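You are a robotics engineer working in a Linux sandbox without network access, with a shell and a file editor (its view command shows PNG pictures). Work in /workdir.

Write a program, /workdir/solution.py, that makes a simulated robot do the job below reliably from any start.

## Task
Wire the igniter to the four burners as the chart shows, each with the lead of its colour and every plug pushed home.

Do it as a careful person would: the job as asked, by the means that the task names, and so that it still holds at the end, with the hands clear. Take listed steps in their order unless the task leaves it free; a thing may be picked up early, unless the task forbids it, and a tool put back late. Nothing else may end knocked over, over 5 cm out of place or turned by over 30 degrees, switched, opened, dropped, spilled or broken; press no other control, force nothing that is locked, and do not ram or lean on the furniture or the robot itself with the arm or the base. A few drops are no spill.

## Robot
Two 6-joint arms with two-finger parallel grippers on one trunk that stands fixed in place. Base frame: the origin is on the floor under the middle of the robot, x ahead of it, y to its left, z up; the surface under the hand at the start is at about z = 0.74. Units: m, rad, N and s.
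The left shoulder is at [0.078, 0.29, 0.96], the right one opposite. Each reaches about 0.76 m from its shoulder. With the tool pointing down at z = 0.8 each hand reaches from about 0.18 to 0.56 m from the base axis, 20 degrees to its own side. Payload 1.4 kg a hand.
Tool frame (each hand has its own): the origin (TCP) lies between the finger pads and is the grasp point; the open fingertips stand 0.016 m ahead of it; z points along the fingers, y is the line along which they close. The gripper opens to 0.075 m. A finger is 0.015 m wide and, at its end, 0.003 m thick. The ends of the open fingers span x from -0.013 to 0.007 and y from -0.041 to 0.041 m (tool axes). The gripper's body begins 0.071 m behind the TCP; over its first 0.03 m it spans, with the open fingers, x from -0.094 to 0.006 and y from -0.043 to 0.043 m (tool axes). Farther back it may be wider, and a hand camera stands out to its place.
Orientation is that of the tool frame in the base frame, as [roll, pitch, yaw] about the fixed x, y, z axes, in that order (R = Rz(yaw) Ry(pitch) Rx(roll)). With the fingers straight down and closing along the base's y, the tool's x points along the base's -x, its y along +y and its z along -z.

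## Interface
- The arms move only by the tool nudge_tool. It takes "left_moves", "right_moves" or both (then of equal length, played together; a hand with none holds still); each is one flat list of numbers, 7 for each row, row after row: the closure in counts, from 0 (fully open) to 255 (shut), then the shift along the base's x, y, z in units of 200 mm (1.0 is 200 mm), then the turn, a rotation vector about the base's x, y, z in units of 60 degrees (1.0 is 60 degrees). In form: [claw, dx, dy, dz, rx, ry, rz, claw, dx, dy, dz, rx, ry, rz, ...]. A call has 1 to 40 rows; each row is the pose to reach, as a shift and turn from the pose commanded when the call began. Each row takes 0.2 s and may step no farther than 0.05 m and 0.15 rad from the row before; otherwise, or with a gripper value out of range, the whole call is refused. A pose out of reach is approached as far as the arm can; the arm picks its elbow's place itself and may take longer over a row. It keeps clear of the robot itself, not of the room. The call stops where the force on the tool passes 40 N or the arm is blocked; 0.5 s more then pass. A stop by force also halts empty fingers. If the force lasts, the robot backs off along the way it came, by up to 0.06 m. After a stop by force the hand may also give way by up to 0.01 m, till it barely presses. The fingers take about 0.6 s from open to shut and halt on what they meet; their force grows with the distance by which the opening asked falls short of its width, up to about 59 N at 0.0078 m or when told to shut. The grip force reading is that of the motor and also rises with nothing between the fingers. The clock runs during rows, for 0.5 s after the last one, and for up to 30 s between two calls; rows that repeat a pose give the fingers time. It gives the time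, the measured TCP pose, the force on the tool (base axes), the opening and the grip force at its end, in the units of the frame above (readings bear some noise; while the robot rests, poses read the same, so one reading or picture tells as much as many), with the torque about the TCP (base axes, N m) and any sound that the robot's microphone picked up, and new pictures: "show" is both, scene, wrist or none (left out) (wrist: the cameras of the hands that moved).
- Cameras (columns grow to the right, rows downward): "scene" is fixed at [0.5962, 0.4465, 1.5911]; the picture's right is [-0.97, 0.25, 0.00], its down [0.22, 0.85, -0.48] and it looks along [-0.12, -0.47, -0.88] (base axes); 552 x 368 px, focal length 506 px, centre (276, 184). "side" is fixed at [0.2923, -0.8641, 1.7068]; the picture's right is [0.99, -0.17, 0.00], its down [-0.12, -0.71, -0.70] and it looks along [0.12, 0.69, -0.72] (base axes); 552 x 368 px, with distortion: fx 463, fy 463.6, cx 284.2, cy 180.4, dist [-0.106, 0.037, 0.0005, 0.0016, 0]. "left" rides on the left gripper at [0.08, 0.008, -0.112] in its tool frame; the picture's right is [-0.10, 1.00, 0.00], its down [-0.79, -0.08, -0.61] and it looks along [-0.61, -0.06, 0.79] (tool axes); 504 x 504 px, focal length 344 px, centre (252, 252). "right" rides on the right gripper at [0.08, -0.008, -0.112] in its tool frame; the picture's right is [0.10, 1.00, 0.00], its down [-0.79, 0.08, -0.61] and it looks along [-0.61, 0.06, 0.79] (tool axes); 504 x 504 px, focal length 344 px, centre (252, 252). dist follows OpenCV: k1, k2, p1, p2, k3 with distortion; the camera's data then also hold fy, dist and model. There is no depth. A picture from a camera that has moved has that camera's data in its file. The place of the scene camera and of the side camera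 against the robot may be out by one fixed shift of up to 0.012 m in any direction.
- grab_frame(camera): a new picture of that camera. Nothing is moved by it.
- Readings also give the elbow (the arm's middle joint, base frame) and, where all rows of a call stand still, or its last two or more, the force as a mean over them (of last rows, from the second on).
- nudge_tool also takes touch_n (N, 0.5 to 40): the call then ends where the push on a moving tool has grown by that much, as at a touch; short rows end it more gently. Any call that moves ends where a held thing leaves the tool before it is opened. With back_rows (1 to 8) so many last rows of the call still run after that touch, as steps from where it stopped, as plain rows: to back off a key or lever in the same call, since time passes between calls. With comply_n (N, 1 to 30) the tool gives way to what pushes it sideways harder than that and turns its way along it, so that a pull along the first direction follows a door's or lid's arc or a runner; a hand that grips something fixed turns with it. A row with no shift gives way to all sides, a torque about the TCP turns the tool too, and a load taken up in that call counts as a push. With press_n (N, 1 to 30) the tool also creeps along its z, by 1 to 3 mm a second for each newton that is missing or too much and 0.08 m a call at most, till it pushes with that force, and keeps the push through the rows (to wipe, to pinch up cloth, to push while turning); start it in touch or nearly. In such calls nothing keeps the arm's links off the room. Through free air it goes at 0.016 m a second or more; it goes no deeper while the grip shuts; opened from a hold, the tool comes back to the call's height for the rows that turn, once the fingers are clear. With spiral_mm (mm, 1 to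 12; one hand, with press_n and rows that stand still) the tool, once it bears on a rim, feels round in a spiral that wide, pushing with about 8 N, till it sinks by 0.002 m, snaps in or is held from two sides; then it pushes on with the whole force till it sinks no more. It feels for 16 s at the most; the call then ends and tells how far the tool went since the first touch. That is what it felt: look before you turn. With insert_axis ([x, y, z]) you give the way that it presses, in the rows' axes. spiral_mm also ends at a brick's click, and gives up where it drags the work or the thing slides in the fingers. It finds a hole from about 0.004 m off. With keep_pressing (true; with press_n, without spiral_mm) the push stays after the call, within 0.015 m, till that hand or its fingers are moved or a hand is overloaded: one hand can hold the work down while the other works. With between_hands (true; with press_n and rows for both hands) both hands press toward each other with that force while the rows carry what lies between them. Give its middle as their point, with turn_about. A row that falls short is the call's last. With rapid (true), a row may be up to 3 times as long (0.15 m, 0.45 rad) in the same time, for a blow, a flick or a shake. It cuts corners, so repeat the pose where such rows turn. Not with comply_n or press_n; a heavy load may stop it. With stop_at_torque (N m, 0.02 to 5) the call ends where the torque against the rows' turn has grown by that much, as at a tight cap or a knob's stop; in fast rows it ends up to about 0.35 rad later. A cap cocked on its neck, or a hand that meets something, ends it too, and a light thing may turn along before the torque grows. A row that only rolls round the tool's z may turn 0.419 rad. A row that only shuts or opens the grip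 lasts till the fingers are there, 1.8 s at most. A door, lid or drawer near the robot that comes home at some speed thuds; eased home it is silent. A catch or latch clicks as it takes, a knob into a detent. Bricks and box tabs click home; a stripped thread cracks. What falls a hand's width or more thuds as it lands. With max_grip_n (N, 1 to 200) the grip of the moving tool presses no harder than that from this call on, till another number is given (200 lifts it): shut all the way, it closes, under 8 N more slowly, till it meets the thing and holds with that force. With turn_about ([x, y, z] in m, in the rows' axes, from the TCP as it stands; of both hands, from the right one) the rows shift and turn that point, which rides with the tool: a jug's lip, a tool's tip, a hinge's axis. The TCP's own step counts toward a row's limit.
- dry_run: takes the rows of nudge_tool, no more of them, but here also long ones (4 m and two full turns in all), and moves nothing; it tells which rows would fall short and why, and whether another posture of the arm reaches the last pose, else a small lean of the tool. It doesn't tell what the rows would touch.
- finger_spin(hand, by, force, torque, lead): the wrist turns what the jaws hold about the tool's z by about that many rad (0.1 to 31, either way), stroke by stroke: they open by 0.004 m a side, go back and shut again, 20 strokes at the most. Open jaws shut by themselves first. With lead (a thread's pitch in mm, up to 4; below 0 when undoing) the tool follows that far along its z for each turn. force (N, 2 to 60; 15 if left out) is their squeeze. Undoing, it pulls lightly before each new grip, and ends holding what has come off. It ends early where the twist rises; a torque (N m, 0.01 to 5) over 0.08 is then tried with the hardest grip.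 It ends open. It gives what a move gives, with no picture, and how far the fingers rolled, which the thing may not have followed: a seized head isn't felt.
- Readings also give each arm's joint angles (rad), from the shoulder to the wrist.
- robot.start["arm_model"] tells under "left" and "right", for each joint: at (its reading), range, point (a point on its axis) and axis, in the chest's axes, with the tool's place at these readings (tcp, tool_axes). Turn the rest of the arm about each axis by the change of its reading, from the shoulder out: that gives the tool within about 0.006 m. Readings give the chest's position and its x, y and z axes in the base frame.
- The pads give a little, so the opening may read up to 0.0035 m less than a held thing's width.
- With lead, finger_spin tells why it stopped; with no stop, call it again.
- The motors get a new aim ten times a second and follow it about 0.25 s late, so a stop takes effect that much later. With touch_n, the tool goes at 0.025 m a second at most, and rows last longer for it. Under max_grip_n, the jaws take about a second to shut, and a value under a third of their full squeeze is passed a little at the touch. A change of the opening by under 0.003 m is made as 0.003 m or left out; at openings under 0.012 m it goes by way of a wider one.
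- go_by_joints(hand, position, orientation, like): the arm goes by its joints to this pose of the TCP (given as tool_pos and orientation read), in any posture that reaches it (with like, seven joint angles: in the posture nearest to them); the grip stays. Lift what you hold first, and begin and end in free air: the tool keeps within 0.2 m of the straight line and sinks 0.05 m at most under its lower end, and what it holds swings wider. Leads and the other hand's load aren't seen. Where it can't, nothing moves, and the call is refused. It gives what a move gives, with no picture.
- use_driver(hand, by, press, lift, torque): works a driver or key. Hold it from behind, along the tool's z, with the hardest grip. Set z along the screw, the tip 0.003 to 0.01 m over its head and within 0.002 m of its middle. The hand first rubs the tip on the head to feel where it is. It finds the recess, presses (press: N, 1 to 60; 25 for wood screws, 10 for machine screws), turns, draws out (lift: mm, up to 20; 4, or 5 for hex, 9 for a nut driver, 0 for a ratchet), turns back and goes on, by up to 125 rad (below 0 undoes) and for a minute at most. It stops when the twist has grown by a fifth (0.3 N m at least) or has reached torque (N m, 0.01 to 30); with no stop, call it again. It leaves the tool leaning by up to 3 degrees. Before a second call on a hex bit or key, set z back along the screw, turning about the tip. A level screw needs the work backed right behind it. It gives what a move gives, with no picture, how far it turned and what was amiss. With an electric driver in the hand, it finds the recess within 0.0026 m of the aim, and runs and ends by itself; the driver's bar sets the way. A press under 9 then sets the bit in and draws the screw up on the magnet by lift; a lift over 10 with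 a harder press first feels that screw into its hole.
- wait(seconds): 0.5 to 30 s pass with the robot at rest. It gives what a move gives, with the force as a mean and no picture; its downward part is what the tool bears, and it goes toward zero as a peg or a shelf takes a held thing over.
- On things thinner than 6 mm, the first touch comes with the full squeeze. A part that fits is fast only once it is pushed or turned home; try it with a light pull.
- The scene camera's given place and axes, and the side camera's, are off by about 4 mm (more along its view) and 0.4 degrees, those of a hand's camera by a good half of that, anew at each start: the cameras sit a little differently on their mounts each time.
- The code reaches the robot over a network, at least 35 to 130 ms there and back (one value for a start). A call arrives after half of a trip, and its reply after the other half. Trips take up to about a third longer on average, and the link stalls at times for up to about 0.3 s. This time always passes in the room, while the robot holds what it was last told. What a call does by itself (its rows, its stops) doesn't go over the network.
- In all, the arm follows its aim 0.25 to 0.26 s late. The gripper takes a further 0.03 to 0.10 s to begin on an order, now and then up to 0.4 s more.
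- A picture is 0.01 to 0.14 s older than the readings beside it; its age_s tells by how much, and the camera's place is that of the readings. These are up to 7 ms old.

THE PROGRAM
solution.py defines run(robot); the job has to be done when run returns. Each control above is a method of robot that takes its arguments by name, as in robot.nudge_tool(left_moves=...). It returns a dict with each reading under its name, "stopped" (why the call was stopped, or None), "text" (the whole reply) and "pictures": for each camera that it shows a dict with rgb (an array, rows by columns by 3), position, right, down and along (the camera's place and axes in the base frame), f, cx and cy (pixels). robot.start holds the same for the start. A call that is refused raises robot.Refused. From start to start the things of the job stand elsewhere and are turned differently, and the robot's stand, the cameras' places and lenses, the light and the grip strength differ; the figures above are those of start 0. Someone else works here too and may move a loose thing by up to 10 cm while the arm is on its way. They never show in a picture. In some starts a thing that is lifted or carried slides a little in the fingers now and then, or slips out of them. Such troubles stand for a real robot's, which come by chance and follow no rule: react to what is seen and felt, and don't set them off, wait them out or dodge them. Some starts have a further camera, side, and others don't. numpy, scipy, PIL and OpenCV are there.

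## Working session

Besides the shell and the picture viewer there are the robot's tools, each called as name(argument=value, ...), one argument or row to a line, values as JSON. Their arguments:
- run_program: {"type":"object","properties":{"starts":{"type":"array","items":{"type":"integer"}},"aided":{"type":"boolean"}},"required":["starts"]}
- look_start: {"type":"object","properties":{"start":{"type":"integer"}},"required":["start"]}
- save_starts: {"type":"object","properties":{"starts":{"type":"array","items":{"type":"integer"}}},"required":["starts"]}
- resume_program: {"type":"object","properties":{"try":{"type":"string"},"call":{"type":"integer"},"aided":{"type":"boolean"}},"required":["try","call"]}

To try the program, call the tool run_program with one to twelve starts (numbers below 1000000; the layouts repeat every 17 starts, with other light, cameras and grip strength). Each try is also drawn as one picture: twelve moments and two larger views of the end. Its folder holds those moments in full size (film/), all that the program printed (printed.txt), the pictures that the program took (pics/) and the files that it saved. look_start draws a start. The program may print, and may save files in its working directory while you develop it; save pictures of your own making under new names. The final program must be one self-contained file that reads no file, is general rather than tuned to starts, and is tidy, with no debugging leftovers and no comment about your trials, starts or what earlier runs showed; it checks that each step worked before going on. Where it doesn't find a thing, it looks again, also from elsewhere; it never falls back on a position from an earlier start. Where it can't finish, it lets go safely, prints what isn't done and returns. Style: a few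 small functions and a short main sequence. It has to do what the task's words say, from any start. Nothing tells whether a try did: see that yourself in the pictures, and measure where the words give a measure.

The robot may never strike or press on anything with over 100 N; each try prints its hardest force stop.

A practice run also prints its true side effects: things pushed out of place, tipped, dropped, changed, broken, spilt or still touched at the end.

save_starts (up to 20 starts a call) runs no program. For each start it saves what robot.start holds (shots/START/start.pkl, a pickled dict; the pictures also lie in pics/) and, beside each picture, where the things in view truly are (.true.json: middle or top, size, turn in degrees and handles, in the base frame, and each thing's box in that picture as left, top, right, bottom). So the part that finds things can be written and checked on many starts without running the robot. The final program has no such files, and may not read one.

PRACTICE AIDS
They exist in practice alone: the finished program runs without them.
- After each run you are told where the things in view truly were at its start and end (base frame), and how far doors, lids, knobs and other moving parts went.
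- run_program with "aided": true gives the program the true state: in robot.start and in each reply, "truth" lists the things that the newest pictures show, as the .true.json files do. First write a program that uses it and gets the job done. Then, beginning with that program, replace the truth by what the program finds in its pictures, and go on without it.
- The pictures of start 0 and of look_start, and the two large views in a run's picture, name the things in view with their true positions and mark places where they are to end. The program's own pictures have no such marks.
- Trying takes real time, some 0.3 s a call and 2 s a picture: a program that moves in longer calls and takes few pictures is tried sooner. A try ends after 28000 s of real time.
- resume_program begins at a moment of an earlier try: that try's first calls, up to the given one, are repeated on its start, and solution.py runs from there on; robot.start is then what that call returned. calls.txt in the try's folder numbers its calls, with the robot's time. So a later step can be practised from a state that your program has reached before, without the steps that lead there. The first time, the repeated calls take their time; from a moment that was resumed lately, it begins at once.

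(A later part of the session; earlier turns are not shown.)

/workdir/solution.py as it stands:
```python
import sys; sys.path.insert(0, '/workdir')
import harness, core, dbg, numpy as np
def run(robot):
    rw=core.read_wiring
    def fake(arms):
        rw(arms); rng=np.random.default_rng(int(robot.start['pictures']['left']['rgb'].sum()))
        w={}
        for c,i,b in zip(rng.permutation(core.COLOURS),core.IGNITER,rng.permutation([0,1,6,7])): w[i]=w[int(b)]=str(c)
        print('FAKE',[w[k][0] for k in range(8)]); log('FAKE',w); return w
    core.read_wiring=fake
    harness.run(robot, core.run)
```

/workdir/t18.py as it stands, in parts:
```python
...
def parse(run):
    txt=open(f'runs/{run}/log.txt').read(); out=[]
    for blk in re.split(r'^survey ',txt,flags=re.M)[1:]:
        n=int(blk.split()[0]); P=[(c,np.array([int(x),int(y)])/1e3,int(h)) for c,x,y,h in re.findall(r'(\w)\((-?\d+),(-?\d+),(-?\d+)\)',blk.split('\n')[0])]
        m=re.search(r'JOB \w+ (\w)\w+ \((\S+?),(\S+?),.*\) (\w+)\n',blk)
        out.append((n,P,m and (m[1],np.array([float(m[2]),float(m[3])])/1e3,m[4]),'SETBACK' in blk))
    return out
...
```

```bash
cd /workdir && sed -n 400,760p final.py
```

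```text
        self.command, self.opening, self.slack, self.heard = self.measured(), self.OPEN, 0, ''

    def reading(self):
        roll, pitch, yaw = self.reply[self.side + '_orientation']
        return frame(self.reply[self.side + '_tool_pos'], Z * yaw) @ frame(turn=Y * pitch) @ frame(turn=X * roll)

    def width(self):
        return self.reply[self.side + '_gripper_width']

    def chain(self, q):
        """The tool's pose as the robot reckons it, in the base frame, and its Jacobian."""
        pose, axes, points = np.eye(4), [], []
        for axis, point, angle in zip(self.axes, self.points, q - self.zero):
            axes.append(pose[:3, :3] @ axis)
            points.append(pose[:3, :3] @ point + pose[:3, 3])
            step = frame(turn=axis * angle)
            step[:3, 3] = point - step[:3, :3] @ point
            pose = pose @ step
        pose = pose @ self.tool
        return pose, np.vstack([np.cross(axes, pose[:3, 3] - points).T, np.transpose(axes)])

    def torques(self, q, force, point):
        """The joint torques for a force (base axes) at a point of the tool."""
        pose, jacobian = self.chain(q)
        return np.r_[force, np.cross(pose[:3, :3] @ point, force)] @ jacobian

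    def pose(self, q=None, model=None):
        """The tool's true pose in the rail's frame."""
        q, model = self.measured() if q is None else q, self.model if model is None else model
        load = self.torques(q, -Z, (-.044, 0, -.11))
        sag = np.r_[0, load[1:4] * model[10:13], np.tanh(load[4] / .005) * model[19], 0]
        rail = frame(model[:3], Z * model[3])
        return np.linalg.inv(rail) @ self.chain(q + model[4:10] + sag)[0] @ frame(model[13:16], model[16:19])

    def solve(self, error, q):
        """Newton's method on the joints; None where the error doesn't vanish."""
        weights = np.array([1, 1, 1, .2, .2, .2])
        for _ in range(20):
            rest, jacobian = error(q) * weights, self.chain(q)[1] * weights[:, None]
            if np.linalg.norm(rest) < 3e-5:
                return q
            step = np.linalg.solve(jacobian.T @ jacobian + 1e-5 * np.eye(6), jacobian.T @ rest)
            q = q + step * min(1, .5 / np.abs(step).max())
        return None

    def measured(self):
        """The joint angles, from the tool's pose, which is read more finely than they are."""
        rough, reading = np.array(self.reply[self.side + '_joint angles'])[self.JOINTS], self.reading()
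        q = self.solve(lambda q: gap(self.chain(q)[0], reading), rough)
        return rough if q is None else q

    def angles(self, pose, near=(.3, .6, 1.4, .9, 1.57, 0), margin=.02):
        """The joint angles for a true pose, or None where it is out of reach."""
        q = self.solve(lambda q: gap(self.pose(q), pose), np.array(near))
        return q if q is not None and (np.abs(q - self.limits.mean(1)) < np.ptp(self.limits, axis=1) / 2 - margin).all() else None

    def at_ease(self, q):
        """The elbow is bent, and the wrist is ahead of the robot's body or above it."""
        x, _, z = carry(self.chain(q)[0], [.04, 0, -.16])
        return q[2] > .3 and (x > .208 or z > .935)

    def reaches(self, *poses):
        return all(q is not None and self.at_ease(q) for q in (self.angles(pose, margin=.06) for pose in poses))

    def play(self, path, opening=None, **options):
        """Runs through a list of joint angles; tells whether it got to the end."""
        self.opening = self.opening if opening is None else opening
        claw = round(255 * (1 - self.opening / self.OPEN))
        for first in range(0, len(path), 40):
            part, origin = path[first:first + 40], self.chain(self.command)[0]
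            rows = [np.r_[claw, gap(origin, self.chain(q)[0]) / np.repeat([.2, np.pi / 3], 3)] for q in part]
            for turn in np.diff([q[0] for q in [self.command] + part]):
                self.slack = np.clip(self.slack - turn / .008, -1, 1)
            self.reply = self.robot.nudge_tool(**{self.side + '_moves': np.ravel(rows).tolist()}, **options)
            self.heard += self.reply.get('heard') or ''
            self.command = part[-1]
            if self.reply['stopped'] or 'out of reach' in self.reply['text'] and np.abs(self.measured() - part[-1]).max() > .04:
                self.command = self.measured()
                return False
        return True

    def line(self, start, end, step=.035):
        """Evenly spaced joint angles from start to end."""
        move = gap(self.chain(start)[0], self.chain(end)[0])
        rows = max(np.linalg.norm(move[:3]) / step, np.linalg.norm(move[3:]) / .11, np.abs(end - start).max() / .11)
        return list(np.linspace(start, end, int(rows) + 2)[1:])

    def straight(self, start, end, step):
        """Joint angles from start to end that keep the tool on a straight line where it can be."""
        guide, path = self.line(start, end, .07)[1::2], [start]
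        places = np.linspace(self.pose(start)[:3, 3], self.pose(end)[:3, 3], len(self.line(start, end, .07)) + 1)[2::2]
        for q, place in zip(guide, places):
            pose = self.pose(q)
            pose[:3, 3] = place
            straight = self.angles(pose, q)
            path += self.line(path[-1], q if straight is None else straight, step)
        return path[1:] + self.line(path[-1], end, step)

    def pushing(self, pose, force):
        """The command under which the soft joints push along x with this force at this pose."""
        q = self.angles(pose, self.command)
        if q is None:
            raise Setback('the socket is out of reach')
        return q + self.torques(q, frame(turn=Z * self.model[3])[:3, 0] * force, (0, 0, .016)) / self.STIFFNESS

    def dither(self, q, rows):
        """A dying shake about q, which frees the joints from their friction."""
        return [q + self.STICTION * 2 * (1 - i / rows) * (-1) ** i for i in range(rows + 1)]

    def go(self, *poses, opening=None, step=.035, shake=0):
        """Goes through these poses; `shake` rows of dither bring the tool closer to the last."""
        path = [self.command]
        for pose in poses:
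            q = self.angles(pose, path[-1])
            q = self.angles(pose) if q is None else q
            if q is None:
                raise Setback('a pose is out of reach')
            path += self.straight(path[-1], q, step)
        if not self.play(path[1:] + (self.dither(q, shake) if shake else []), opening):
            raise Setback(self.reply['stopped'] or 'the arm fell short')

    def settle(self, *poses, within, **options):
        """Goes through these poses in free air, and makes up for what it falls short of the last."""
        self.go(*poses, shake=8, **options)
        for _ in range(2):
            if np.linalg.norm(gap(poses[-1], self.pose()) * np.repeat([1, .1], 3)) > within:
                self.command = self.measured()
                self.go(poses[-1], shake=8)

    def grip(self, opening):
        self.play([self.command] * 4, opening)

    def holds(self):
        return self.opening == 0 and self.width() > .002

    def parked(self):
        return np.array_equal(self.command, self.PARKED)

    def park(self):
        if not self.parked():
            self.play(self.straight(self.command, self.PARKED, .04))

    def look(self):
        self.play([self.command], show='wrist')
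        return View(self, self.reply['pictures'][self.side])

    def find_mount(self, views):
        """Corrects the camera's place on the hand by where it sees the open fingertips."""
        tips = [[.006, side * (self.width() / 2 + .0018), .016] for side in (-1, 1)]
        pixels = [fingertip(views, guess) for guess in views[0].project(tips, self.mount)]
        fit = least_squares(lambda shift: (views[0].project(tips, frame(shift) @ self.mount) - pixels).ravel(), np.zeros(3))
        self.mount = frame(fit.x) @ self.mount

    def calibrate(self, view, rings):
        """Adds a picture's sockets to those seen so far, and fits the model to all of them."""
        if not rings:
            return
        self.sightings[view] = rings

        def residuals(x):
            model = self.USUAL + x * self.SPREAD
            misses = [view.project(SOCKETS[list(rings)], self.pose(view.q, model) @ self.mount) - list(rings.values())
                      for view, rings in self.sightings.items()]
            return np.r_[np.ravel(np.concatenate(misses)) / .6, x]

        fit = least_squares(residuals, (self.model - self.USUAL) / self.SPREAD, x_scale='jac', ftol=1e-3, max_nfev=15)
        self.model = self.USUAL + fit.x * self.SPREAD
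        for view in self.sightings:
            view.camera = self.pose(view.q) @ self.mount


# Getting to know the rail

OUTLOOKS = [(0, 0), (-.06, .08), (.04, -.1), (.06, .12)]


def survey_pose(arm, shift=(0, 0)):
    return view_pose([shift[0] - .14, (.2 + shift[1]) * arm.outward, LYING], .41, 0, 64)


def sight_rail(arm, view):
    """Fits the arm's model to the sockets in a picture; tells whether the igniter was in it."""
    rings = orange_rings(view)
    if rings is not None:
        arm.calibrate(view, dict(zip(IGNITER, rings)))
        arm.calibrate(view, match_rings(view))
    return rings is not None


def learn(arm):
    """Finds the rail, and how the arm and its camera truly stand to it."""
    views = [arm.look()]
    for x, y in product((-.17, -.24), (0, .13, -.13)):
        if arm.reaches(hand_pose([x, y, .22], 0, 20)):
            arm.go(hand_pose([x, y, .22], 0, 20))
            views.append(arm.look())
            if orange_rings(views[-1]) is not None:
                break
    else:
        raise Setback('the igniter is nowhere to be seen')
    arm.find_mount(views + [View(arm, arm.robot.start['pictures'][arm.side])])
    sight_rail(arm, views[-1])
    for y, reach, yaw, dip in ((0, .26, 0, 48), (0, .25, -42, 42), (0, .24, 25, 36), (.06, .22, 0, 28)):
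        pose = view_pose(Y * y * arm.outward, reach, yaw * arm.outward, dip)
        if arm.reaches(pose):
            arm.go(pose, opening=0)
            sight_rail(arm, arm.look())
    arm.go(survey_pose(arm))
    sight_rail(arm, arm.look())
    arm.park()


def read_wiring(arms):
    labels = socket_labels([sighting for arm in arms for sighting in arm.sightings.items()])
    for dip, y, arm in product((27, 33, 21), (0, .08), arms):
        pose = view_pose([.16, y * arm.outward, .09], .41, 0, dip)
        if arm.reaches(pose):
            arm.go(pose)
            wiring = read_chart(arm.look(), labels)
            arm.park()
            if wiring:
                return wiring
    raise Setback('the chart is not readable')


def survey(arms, shift):
    """Looks over the mat with both hands."""
    views = []
    for arm in arms:
        if arm.reaches(survey_pose(arm, shift)):
            arm.go(survey_pose(arm, shift), opening=0)
            views.append(arm.look())
            arm.park()
    return views


def loose_plugs(views, colours, boxes):
    """A loose plug for each entry in this list of colours, as far as the pictures show them."""
    plugs = []
    for colour in sorted(set(colours)):
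        seen = [(distance(plug.pose, view.camera) - plug.share / 2, plug) for view in views for plug in find_plugs(view, colour, boxes)]
        for _, plug in sorted(seen, key=lambda entry: entry[0]):
            if not any(same(plug, other) for other in plugs) and [other.colour for other in plugs].count(colour) < colours.count(colour):
                plugs.append(plug)
    return plugs


# Planning: a grasp's style is the hand's tilt along the plug, its lean to one side and its skew.

GRASP_OPENING = .024
TRAVEL = .09
TILT = 41
PLUGGING = list(product((TILT, TILT - 6), (0, 10, -10, 18, -18, 25, -25), (0, 12, -12)))
SHIFTING = PLUGGING + list(product((25, 10), (0, 15, -15, 25, -25), (0, 180)))
PULLING = list(product((10, 25, TILT), (0,), (0, 180)))
# What the half-open fingertips sweep on their way in, in the tool's frame.
TIPS = np.array([[-.009, -.017, -.03], [.01, .017, .016]])
# What a job has to reckon with. `wanted` and `plugged` give the colour of each empty and each filled socket.
Scene = namedtuple('Scene', 'arms views wanted plugged plugs failures')
Job = namedtuple('Job', 'arm plug style socket')


def hand_points():
    """Points on the half-open fingers, the gripper's body and the camera, in the tool's frame."""
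    points = [*lattice((-.094, -.043, -.13), (.006, .043, -.07), .014), *lattice((.006, -.025, -.13), (.098, .025, -.094), .014)]
    for z, side in product(np.linspace(-.07, .016, 15), (-1, 1)):
        y = side * (GRASP_OPENING / 2 + np.interp(z, [-.055, -.03, -.011, .016], [.027, .015, .007, .002]))
        points += [(x, y, z) for x in np.linspace(.81 * z - .019, .006, 7)]
    return np.array(points)


HAND = hand_points()


def same(plug, other, within=.018):
    return plug.colour == other.colour and distance(plug.pose, other.pose) < within


def obstacles(plugged):
    return RAIL + [PLUGGED + SOCKETS[socket] for socket in plugged]


def clearance(poses, boxes):
    points = np.concatenate([carry(pose, HAND) for pose in poses])
    return min((np.linalg.norm(points - points.clip(*box), axis=1).min() for box in boxes), default=1)


def grasp_pose(plug, style):
    """The fingers' lowest corners come beside the plug, just high enough to pass over a cable."""
    tilt, lean, skew = style
    droop = np.clip(-np.degrees(plug[2, 0]), 0, 20) * (skew != 180)
    corner = frame(plug[:3, 3]) @ turned(Z, heading(plug) + skew) @ frame([-.0075 * tilt / TILT, 0, abs(lean) * 1.3e-4 - .003])
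    return corner @ turned(X, lean) @ hand_pose((0, 0, 0), 0, tilt - droop) @ frame([-.006, 0, -.016])


def usual_hold(style):
    """Where a plug comes to sit in the tool's frame, once the fingers have squared it."""
    tilt, lean, skew = style
    return np.linalg.inv(frame(Z * abs(lean) * 1.6e-4) @ grasp_pose(np.eye(4), (tilt, 0, 180 * (skew == 180))))


def backed(pose, length):
    return pose @ frame(-Z * length)


def raised(pose):
    return frame(Z * max(TRAVEL - pose[2, 3], 0)) @ pose


def approach(plug, style):
    """The way in to a plug: overhead, down, along the fingers."""
    grasp = grasp_pose(plug, style)
    return [raised(backed(grasp, .05) @ turned(Y, 10)), backed(grasp, .05), backed(grasp, .025), grasp]


def fits(plug, style, boxes):
    way = approach(plug, style)
    return clearance(way + [frame(Z * .03) @ way[1]], boxes) > .003


def home(socket):
    return frame(SOCKETS[socket] - X * .013)


def at_socket(socket, hold, offset):
    """The hand's pose with the plug at this offset from home."""
    return frame(offset) @ home(socket) @ np.linalg.inv(hold)


def ending(socket, style):
    """The poses that bound the hand's way to a socket."""
    return [at_socket(socket, usual_hold(style), offset) for offset in (X * .025, [-.04, 0, .075]) if socket is not None]


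def awkwardness(plug, style, scene):
    """Counts against a grasp: slant, missing the plug's faces, other plugs, arches, and having failed before."""
    tilt, lean, skew = style
    grasp = grasp_pose(plug.pose, style)
    askew = np.degrees(np.arccos(min(np.abs(grasp[:3, 1] @ plug.pose[:3, 1:3]).max(), 1)))
    others = [np.percentile(carry(other.pose, BODY), [0, 100], axis=0) for other in scene.plugs if not same(plug, other)]
    touches = [clearance([grasp], boxes) < .001 for boxes in (others, [ARCH + SOCKETS[socket] for socket in scene.plugged])]
    failed = sum(same(plug, job.plug) and abs(job.style[1] - lean) < 9 for job in scene.failures)
    return TILT - tilt + abs(lean) + abs(skew) + 3 * max(askew - 20, 0) + np.dot(touches, [40, 8]) + 15 * failed


def snags(plug, style, cables):
    points = carry(np.linalg.inv(grasp_pose(plug, style)), cables)
    return ((points > TIPS[0]) & (points < TIPS[1])).all(1).sum() > 20


def find_job(arms, plug, socket, scene, cables=np.empty((0, 3))):
    """The plainest grasp that an arm can carry through to this socket, or with None to move the plug."""
    styles = [style for style in (SHIFTING if socket is None else PLUGGING)
              if fits(plug.pose, style, obstacles(scene.plugged)) and not snags(plug.pose, style, cables)]
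    styles.sort(key=lambda style: awkwardness(plug, style, scene))
    for style, arm in product(styles, sorted(arms, key=lambda arm: arm.outward * plug.pose[1, 0])):
        if arm.reaches(*approach(plug.pose, style)[::-1], *ending(socket, style)):
            return Job(arm, plug, style, socket)
    return None
```

```bash
cd /workdir && sed -n 760,1125p final.py
```

```text
def sockets_of(colours, colour):
    return sorted(socket for socket in colours if colours[socket] == colour)


def course(start, end, firmness):
    """The likely course of a cable from a plug in a socket to the other one, as seen from above."""
    bow, t = max(.24 - .3 * abs(end - start)[1, 3], .17), np.linspace(0, 1, 40)[:, None]
    return ((1 - t) ** 2 * ((1 + 2 * t) * start[:2, 3] - 3 * t * bow * start[:2, 0])
            + t ** 2 * ((3 - 2 * t) * end[:2, 3] - 3 * (1 - t) * bow * firmness * end[:2, 0]))


class Lead:
    """A lead as it lies now or is expected to lie, with the steps that can follow."""

    LENGTH = .39

    def __init__(self, plugs, filled, empty):
        ends = [home(socket) for socket in filled] + [plug.pose for plug in plugs]
        self.started = bool(filled and empty)
        self.course = course(*ends, .4 if empty else 1) if filled and len(ends) == 2 else None
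        self.steps = [self.step(plug, socket, plugs, filled, empty) for plug in plugs for socket in empty]

    def step(self, plug, socket, plugs, filled, empty):
        """Plugging one end in may cross the lead, and may drag the other end along or against the rail."""
        others, cost = [], 0
        for other in plugs:
            if other is not plug:
                drag = max(np.linalg.norm(np.diff(course(home(socket), other.pose, .4), axis=0), axis=1).sum() - self.LENGTH, 0)
                others.append(other._replace(pose=other.pose @ frame(-X * drag)))
                crossed = (socket == empty[0]) != (plug.pose[1, 3] > other.pose[1, 3])
                cost = 2 * drag + .8 * crossed + np.interp(other.pose[0, 3], [-.06, 0], [0, 1])
        return plug, socket, cost, Lead(others, filled + [socket], [other for other in empty if other != socket])

    def hinders(self, plug):
        """Counts this cable against taking a plug: most where it arches over it, less over its tail."""
        if self.course is None:
            return 0
        tail, weights = carry(plug.pose, np.outer([.005, -.015, -.035, -.07, -.1, -.13], X)), np.repeat([1, .2], 3)
        misses = np.linalg.norm(self.course[:, None] - tail[:, :2], axis=2)
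        arch = np.interp(self.course[:, :1], [-.11, -.05], [1, 2])
        return (np.clip(1.5 - misses / .02, 0, 1) * arch * weights).max() + .2 * self.started


def rate_steps(scene):
    """Each plug and socket that can come next, with the least trouble that it takes to finish that way."""
    @cache
    def hindrance(lead, index, other):
        return other.hinders(lead.steps[index][0])

    def choices(leads):
        for lead in leads:
            for index, (plug, socket, cost, after) in enumerate(lead.steps):
                others = leads - {lead}
                yield cost + sum(hindrance(lead, index, other) for other in others) + least(others | {after}), plug, socket

    @cache
    def least(leads):
        return min((cost for cost, *_ in choices(leads)), default=0)

    return list(choices(frozenset(Lead([plug for plug in scene.plugs if plug.colour == colour],
                                       sockets_of(scene.plugged, colour), sockets_of(scene.wanted, colour)) for colour in COLOURS)))


def plan(scene):
    """The next job: the one that leaves the other plugs best to get at, and near the rail first."""
    def free(plug, sockets):
        return any(find_job(scene.arms, plug, socket, scene._replace(plugged=sockets)) for socket in sockets_of(scene.wanted, plug.colour))

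    def rank(option):
        cost, plug, _ = option
        return cost - np.interp(plug.pose[0, 3], [-.25, -.04, 0], [0, .2, 1]) + .7 * sum(same(plug, job.plug, .03) for job in scene.failures)

    handy, options = [plug for plug in scene.plugs if free(plug, scene.plugged)], rate_steps(scene)
    options += [(cost + (1.5 if any(plug is other for other in handy) else .01), plug, None) for cost, plug, _ in options]
    for _, plug, socket in sorted(options, key=rank):
        job = find_job(scene.arms, plug, socket, scene)
        if job and (socket is None or all(free(other, [*scene.plugged, socket]) for other in handy if other is not plug)):
            return job
    return None


def stray(scene):
    """A plug that no job gets at. One that is hidden is taken to lie where its cable ends."""
    if scene.plugs:
        return scene.plugs[len(scene.failures) % len(scene.plugs)]
    colour = next(iter(scene.wanted.values()))
    start = SOCKETS[sockets_of(scene.plugged, colour)].sum(0)
    spots = [spot for view in scene.views for spot in cable_spots(view, colour)]
    return Plug(colour, frame(max(spots, key=lambda spot: np.linalg.norm(spot - start), default=start)))


def clear_spot(job, scene):
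    """The hand's pose to put a plug on bare mat nearby, from where an arm can take it to its socket."""
    def bare(spot):
        return max(view.part(view.masks['mat'], spot, room) for view in scene.views)

    plug, plain, room = job.plug.pose, PLUGGING[0], lattice((-.045, -.02, 0), (.028, .02, 0), .002)
    socket = min(sockets_of(scene.wanted, job.plug.colour), key=lambda socket: socket * plug[1, 0])
    takers = [arm for arm in scene.arms if arm.reaches(*ending(socket, plain))]
    spots = [frame([x, y, LYING]) @ turned(Z, yaw) for x in (-.085, -.11, -.135, -.16)
             for y in np.arange(-.27, .28, .03) for yaw in (0, 30, -30, 60, -60, 85, -85)]
    spots.sort(key=lambda spot: distance(spot, plug) + .03 * np.linalg.norm(gap(spot, plug)[3:]) + .6 * (1 - bare(spot)))
    for spot in spots:
        hand = frame(Z * .002) @ spot @ np.linalg.inv(usual_hold(job.style))
        if (fits(spot, plain, obstacles(range(8))) and clearance([hand], obstacles(scene.plugged)) > .005
                and job.arm.reaches(hand, raised(hand)) and any(arm.reaches(*approach(spot, plain)) for arm in takers)):
            return hand
    raise Setback('there is no place to put the plug')


# Handling

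def look_again(job, scene):
    """Looks at the plug from overhead, and fits the job to how it lies now."""
    job.arm.settle(approach(job.plug.pose, job.style)[0], within=.004, opening=GRASP_OPENING)
    view = job.arm.look()
    plug = next((plug for plug in find_plugs(view, job.plug.colour, []) if same(plug, job.plug)), None)
    if plug is None and view.part(view.masks['mat'], job.plug.pose, INSIDE) > .4:
        raise Setback('the plug is no longer there')
    if plug is None or view.part(view.foreign(plug.colour), plug.pose, TOP) > .1:
        raise Covered('a cable lies over the plug')
    cables = raised_cables(plug, job.plug)
    job = find_job([job.arm], plug, job.socket, scene, cables) or find_job([job.arm], plug, None, scene, cables)
    if job is None:
        raise Covered('the hand cannot get at the plug')
    return job


def take(arm, plug, style):
    """Closes in on a plug by sight, grips it and lifts it."""
    *way, grasp = approach(plug.pose, style)
    arm.go(*way, step=.025, shake=6)
    closer = fit_plug(arm.look(), plug.colour, plug.pose, LOOSE)
    if closer.share > .45:
        better = grasp_pose(closer.pose, style)
        grasp = better if arm.reaches(better) else frame(closer.pose[:3, 3] - plug.pose[:3, 3]) @ grasp
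    elif closer.view.part(closer.view.masks['mat'], plug.pose, INSIDE) > .6:
        raise Setback('the plug is no longer there')
    arm.go(grasp, step=.012, shake=8)
    short = gap(arm.pose(), grasp)
    if short[2] < -.004:
        arm.go(frame(short[:3].clip(-.012, .012)) @ grasp, step=.004, shake=8)
    arm.grip(0)
    if not .0095 < arm.width() < .0138:
        arm.grip(GRASP_OPENING)
        raise Setback('the fingers did not close on the plug alone')
    arm.go(way[1], way[0], step=.025)


def measure_hold(arm, colour, usual):
    """Where the plug sits in the tool's frame. The sockets in the picture refine the arm's model."""
    view = arm.look()
    arm.calibrate(view, match_rings(view))
    hand = arm.pose(view.q)
    plug = fit_plug(view, colour, hand @ usual, HELD)
    if not arm.holds() or plug.share < .3:
        raise Setback('the plug is not in the fingers')
    return np.linalg.inv(hand) @ plug.pose


def leaning(hold):
    """The hold to aim by: where upright fingers would meet the socket's housing, the plug goes in nose up."""
    lack = np.clip(35 - np.degrees(np.arcsin(hold[2, 0])), 0, 6)
    return hold @ frame(X * .02) @ turned(Y, lack) @ frame(X * -.02)


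def enter(arm, socket, hold, aside):
    """Sets the pin on the socket's mouth without force, and then lets a light push draw it in."""
    arm.settle(at_socket(socket, hold, aside - X * .015), within=.002)
    for depth in (-.008, -.003):
        arm.go(at_socket(socket, hold, aside + X * depth), shake=8)
    light = arm.pushing(at_socket(socket, hold, aside - X * .004), 4)
    arm.play(arm.line(arm.command, light, .005) + arm.dither(light, 4))


def push(arm, pose, force):
    """Pushes a plug into its socket, or pulls, and relaxes; gives how far the hand then is beyond this pose."""
    peak = arm.pushing(pose, force)
    arm.play(arm.line(arm.command, peak, .015) + [peak] + arm.line(peak, arm.pushing(pose, 0), .02))
    return gap(pose, arm.pose())[0]


def push_home(arm, pose):
    """Pushes till the plug snaps in, and tries it with a light pull; tells whether it is fast."""
    arm.heard = ''
    for force in (20, 24, 28):
        if push(arm, pose, force) < -.007 or 'snap' in arm.heard:
            break
    if 'snap' not in arm.heard or push(arm, pose, -6) < -.008 or not arm.holds():
        return False
    push(arm, pose, 14)
    return 'pop' not in arm.heard


def plug_in(arm, colour, usual, socket):
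    arm.go(raised(at_socket(socket, usual, [-.04, .03 * arm.outward, 0])))
    for side, aside in ((arm.outward, 0), (-arm.outward, -.002), (arm.outward, .002)):
        arm.go(at_socket(socket, usual, [-.04, .03 * side, .035]))
        hold = leaning(measure_hold(arm, colour, usual))
        arm.settle(at_socket(socket, hold, [-.025, 0, .015]), at_socket(socket, hold, X * -.02), within=.002)
        hold = leaning(measure_hold(arm, colour, usual))
        enter(arm, socket, hold, Z * aside)
        if push_home(arm, at_socket(socket, hold, X * 0)):
            return
        arm.go(at_socket(socket, hold, X * -.04), step=.015)
    raise Setback('the plug does not go home')


def put_down(job, scene):
    arm, hand = job.arm, clear_spot(job, scene)
    arm.go(raised(arm.pose(arm.command)), raised(hand))
    arm.go(hand, step=.02, shake=4)


def pull_cable(arm, plug, grip, shift, style):
    """Pinches a plug's cable on the mat, draws it by this shift and lays it down."""
    arm.settle(*approach(grip, style)[:2], within=.003, opening=GRASP_OPENING)
    seen = min(free_cable(arm.look(), plug), key=lambda pose: distance(pose, grip), default=grip)
    grasp = grasp_pose(seen if distance(seen, grip) < .03 else grip, style)
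    arm.go(frame(Z * .015) @ grasp, step=.025, shake=8)
    arm.go(frame(Z * -.007) @ grasp, step=.004)
    arm.grip(.001)
    if not .0015 < arm.width() < .007:
        raise Setback('the fingers did not close on the cable alone')
    arm.go(*(frame(offset) @ grasp for offset in (Z * .025, shift + Z * .025, shift + Z * .015)), step=.015)


def uncover(plug, scene):
    """Draws a plug out from under other cables, by the nearest free and low stretch of its own."""
    grips = [grip for view in scene.views for grip in free_cable(view, plug)]
    grips.sort(key=lambda grip: distance(grip, plug.pose) + 2 * max(grip[0, 3] + .11, 0))
    for grip, style, arm in product(grips, PULLING, scene.arms):
        end = grip @ frame(-X * np.clip(distance(grip, plug.pose) + .01, .055, .18))
        end[0, 3] = np.clip(end[0, 3], -.21, -.08)
        if all(fits(pose, style, obstacles(scene.plugged)) and arm.reaches(*approach(pose, style)) for pose in (grip, end)):
            return pull_cable(arm, plug, grip, end[:3, 3] - grip[:3, 3], style)
    raise Setback('no part of its cable is free')


def press_in(arm, socket):
    """Takes hold of a plug that stands in its socket, and pushes it home."""
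    pose = at_socket(socket, usual_hold(PLUGGING[0]), X * -.001)
    arm.settle(raised(backed(pose, .05)), backed(pose, .05), backed(pose, .025), within=.002, opening=GRASP_OPENING)
    arm.go(pose, step=.012, shake=8)
    arm.grip(0)
    if .0095 < arm.width() < .0138:
        push(arm, pose, 20)


def let_go(arm):
    """Opens the fingers a little, draws them off along themselves and parks the arm."""
    if arm.parked():
        return
    arm.grip(GRASP_OPENING)
    pose = arm.pose()
    if pose[2, 3] < TRAVEL - .02:
        for way in ([backed(pose, .04), raised(backed(pose, .04))], [raised(pose)], [frame(Z * .04) @ pose]):
            if arm.reaches(*way):
                with suppress(Setback):
                    arm.go(*way, step=.025)
                break
    arm.park()


def carry_out(job, scene):
    """Plugs a plug in, or else brings it to a better place; tells whether it is plugged in."""
    try:
        job = look_again(job, scene)
        take(job.arm, job.plug, job.style)
        if job.socket is not None:
            plug_in(job.arm, job.plug.colour, usual_hold(job.style), job.socket)
            return True
    except Covered:
        job.arm.park()
        uncover(job.plug, scene)
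    except Setback:
        if job.arm.holds():
            put_down(job, scene)
        raise
    else:
        put_down(job, scene)
    return False


def inspect(arm, wiring):
    """Looks along this arm's half of the rail; gives the empty sockets, and those whose plug stands out."""
    poses = (view_pose([-.013, .09 * arm.outward, 0], .25, 0, dip) for dip in (52, 45, 38))
    arm.go(next(filter(arm.reaches, poses), survey_pose(arm)), opening=0)
    view = arm.look()
    arm.park()
    plugs = {socket: fit_plug(view, colour, home(socket), SEATED, tries=2) for socket, colour in wiring.items() if view.shows(SOCKETS[socket])}
    depths = {socket: plug.pose[0, 3] for socket, plug in plugs.items() if plug.share > .45}
    usual = np.percentile(list(depths.values()) or 0, 70)
    return set(match_rings(view)), [socket for socket in depths if depths[socket] < usual - .001 and SOCKETS[socket, 1] * arm.outward > 0]


def seat_all(arms, wiring):
    """Pushes home again any plug that has slid back; gives the sockets that still have their plug."""
    empty = set()
    for arm in arms:
        for _ in range(3):
            lost, proud = inspect(arm, wiring)
            empty |= lost
            if not proud:
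                break
            for socket in proud:
                with suppress(Setback):
                    press_in(arm, socket)
                let_go(arm)
    return {socket: colour for socket, colour in wiring.items() if socket not in empty}


def take_stock(arms, wiring, plugged, failures, outlook):
    """Looks how the plugs lie now, and strikes off any socket that has lost its plug."""
    views = survey(arms, OUTLOOKS[outlook % len(OUTLOOKS)])
    for socket in {socket for view in views for socket in match_rings(view)} & plugged.keys():
        del plugged[socket]
    wanted = {socket: colour for socket, colour in wiring.items() if socket not in plugged}
    return Scene(arms, views, wanted, plugged, loose_plugs(views, list(wanted.values()), obstacles(plugged)), failures)


def wire_up(arms, wiring):
    """Plugs in one plug after another, each after a fresh look. Gives the sockets that are done."""
    plugged, failures, stalled = {}, [], 0
    while stalled < 12 and len(failures) < 20:
        job, stalled = None, stalled + 1
        try:
            if plugged == wiring:
                plugged = seat_all(arms, wiring)
                if plugged == wiring:
                    break
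            scene = take_stock(arms, wiring, plugged, failures, max(stalled - 2, 0))
            job = plan(scene)
            if job and carry_out(job, scene):
                plugged[job.socket], stalled = job.plug.colour, 0
            elif not job and stalled > 2:
                uncover(stray(scene), scene)
        except Setback as setback:
            print(f'Trying again: {setback}')
            failures += [job] if job else []
        for arm in arms:
            let_go(arm)
    return plugged


def run(robot):
    arms = [Arm(robot, 'left'), Arm(robot, 'right')]
    try:
        for arm in arms:
            arm.park()
        for arm in arms:
            learn(arm)
        wiring = read_wiring(arms)
        plugged = wire_up(arms, wiring)
    except (Setback, robot.Refused) as setback:
        print(f'Not done: {setback}')
        for arm in arms:
            let_go(arm)
        return
    for socket in sorted(wiring.keys() - plugged.keys()):
        print(f'Not done: socket {socket + 1} from the left has no {wiring[socket]} plug')
```

```bash
cd /workdir && cp final.py solution.py && python -m py_compile solution.py && grep -nE "\blog\(|\bshow\(|REC|desc\(|truth|# dev|open\(|pickle|imwrite" solution.py; python - <<'E'
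import ast,re,collections
src=open('solution.py').read()
t=ast.parse(src)
names=collections.Counter(re.findall(r'[A-Za-z_]\w*',src))
for n in ast.walk(t):
    if isinstance(n,(ast.FunctionDef,ast.ClassDef)) and names[n.name]<2: print('unused def',n.name)
    if isinstance(n,ast.Name) and isinstance(n.ctx,ast.Store) and names[n.id]<2: print('unused',n.id,n.lineno)
    if isinstance(n,(ast.Import,ast.ImportFrom)):
        for a in n.names:
            if names[a.asname or a.name]<2: print('unused import',a.name)
# per function unused locals / args
for f in ast.walk(t):
    if isinstance(f,ast.FunctionDef):
        st={n.id for n in ast.walk(f) if isinstance(n,ast.Name) and isinstance(n.ctx,ast.Store)}|{a.arg for a in f.args.args}
        ld={n.id for n in ast.walk(f) if isinstance(n,ast.Name) and isinstance(n.ctx,ast.Load)}
        u=st-ld-{'_','self'}
        if u: print(f.name,u)
print(max(len(l) for l in src.split('\n')), '\n\n\n\n' in src, any(l!=l.rstrip() for l in src.split('\n')))
E
cp core.py old/core_036.py
```

```text
unused def run
148 False False
```

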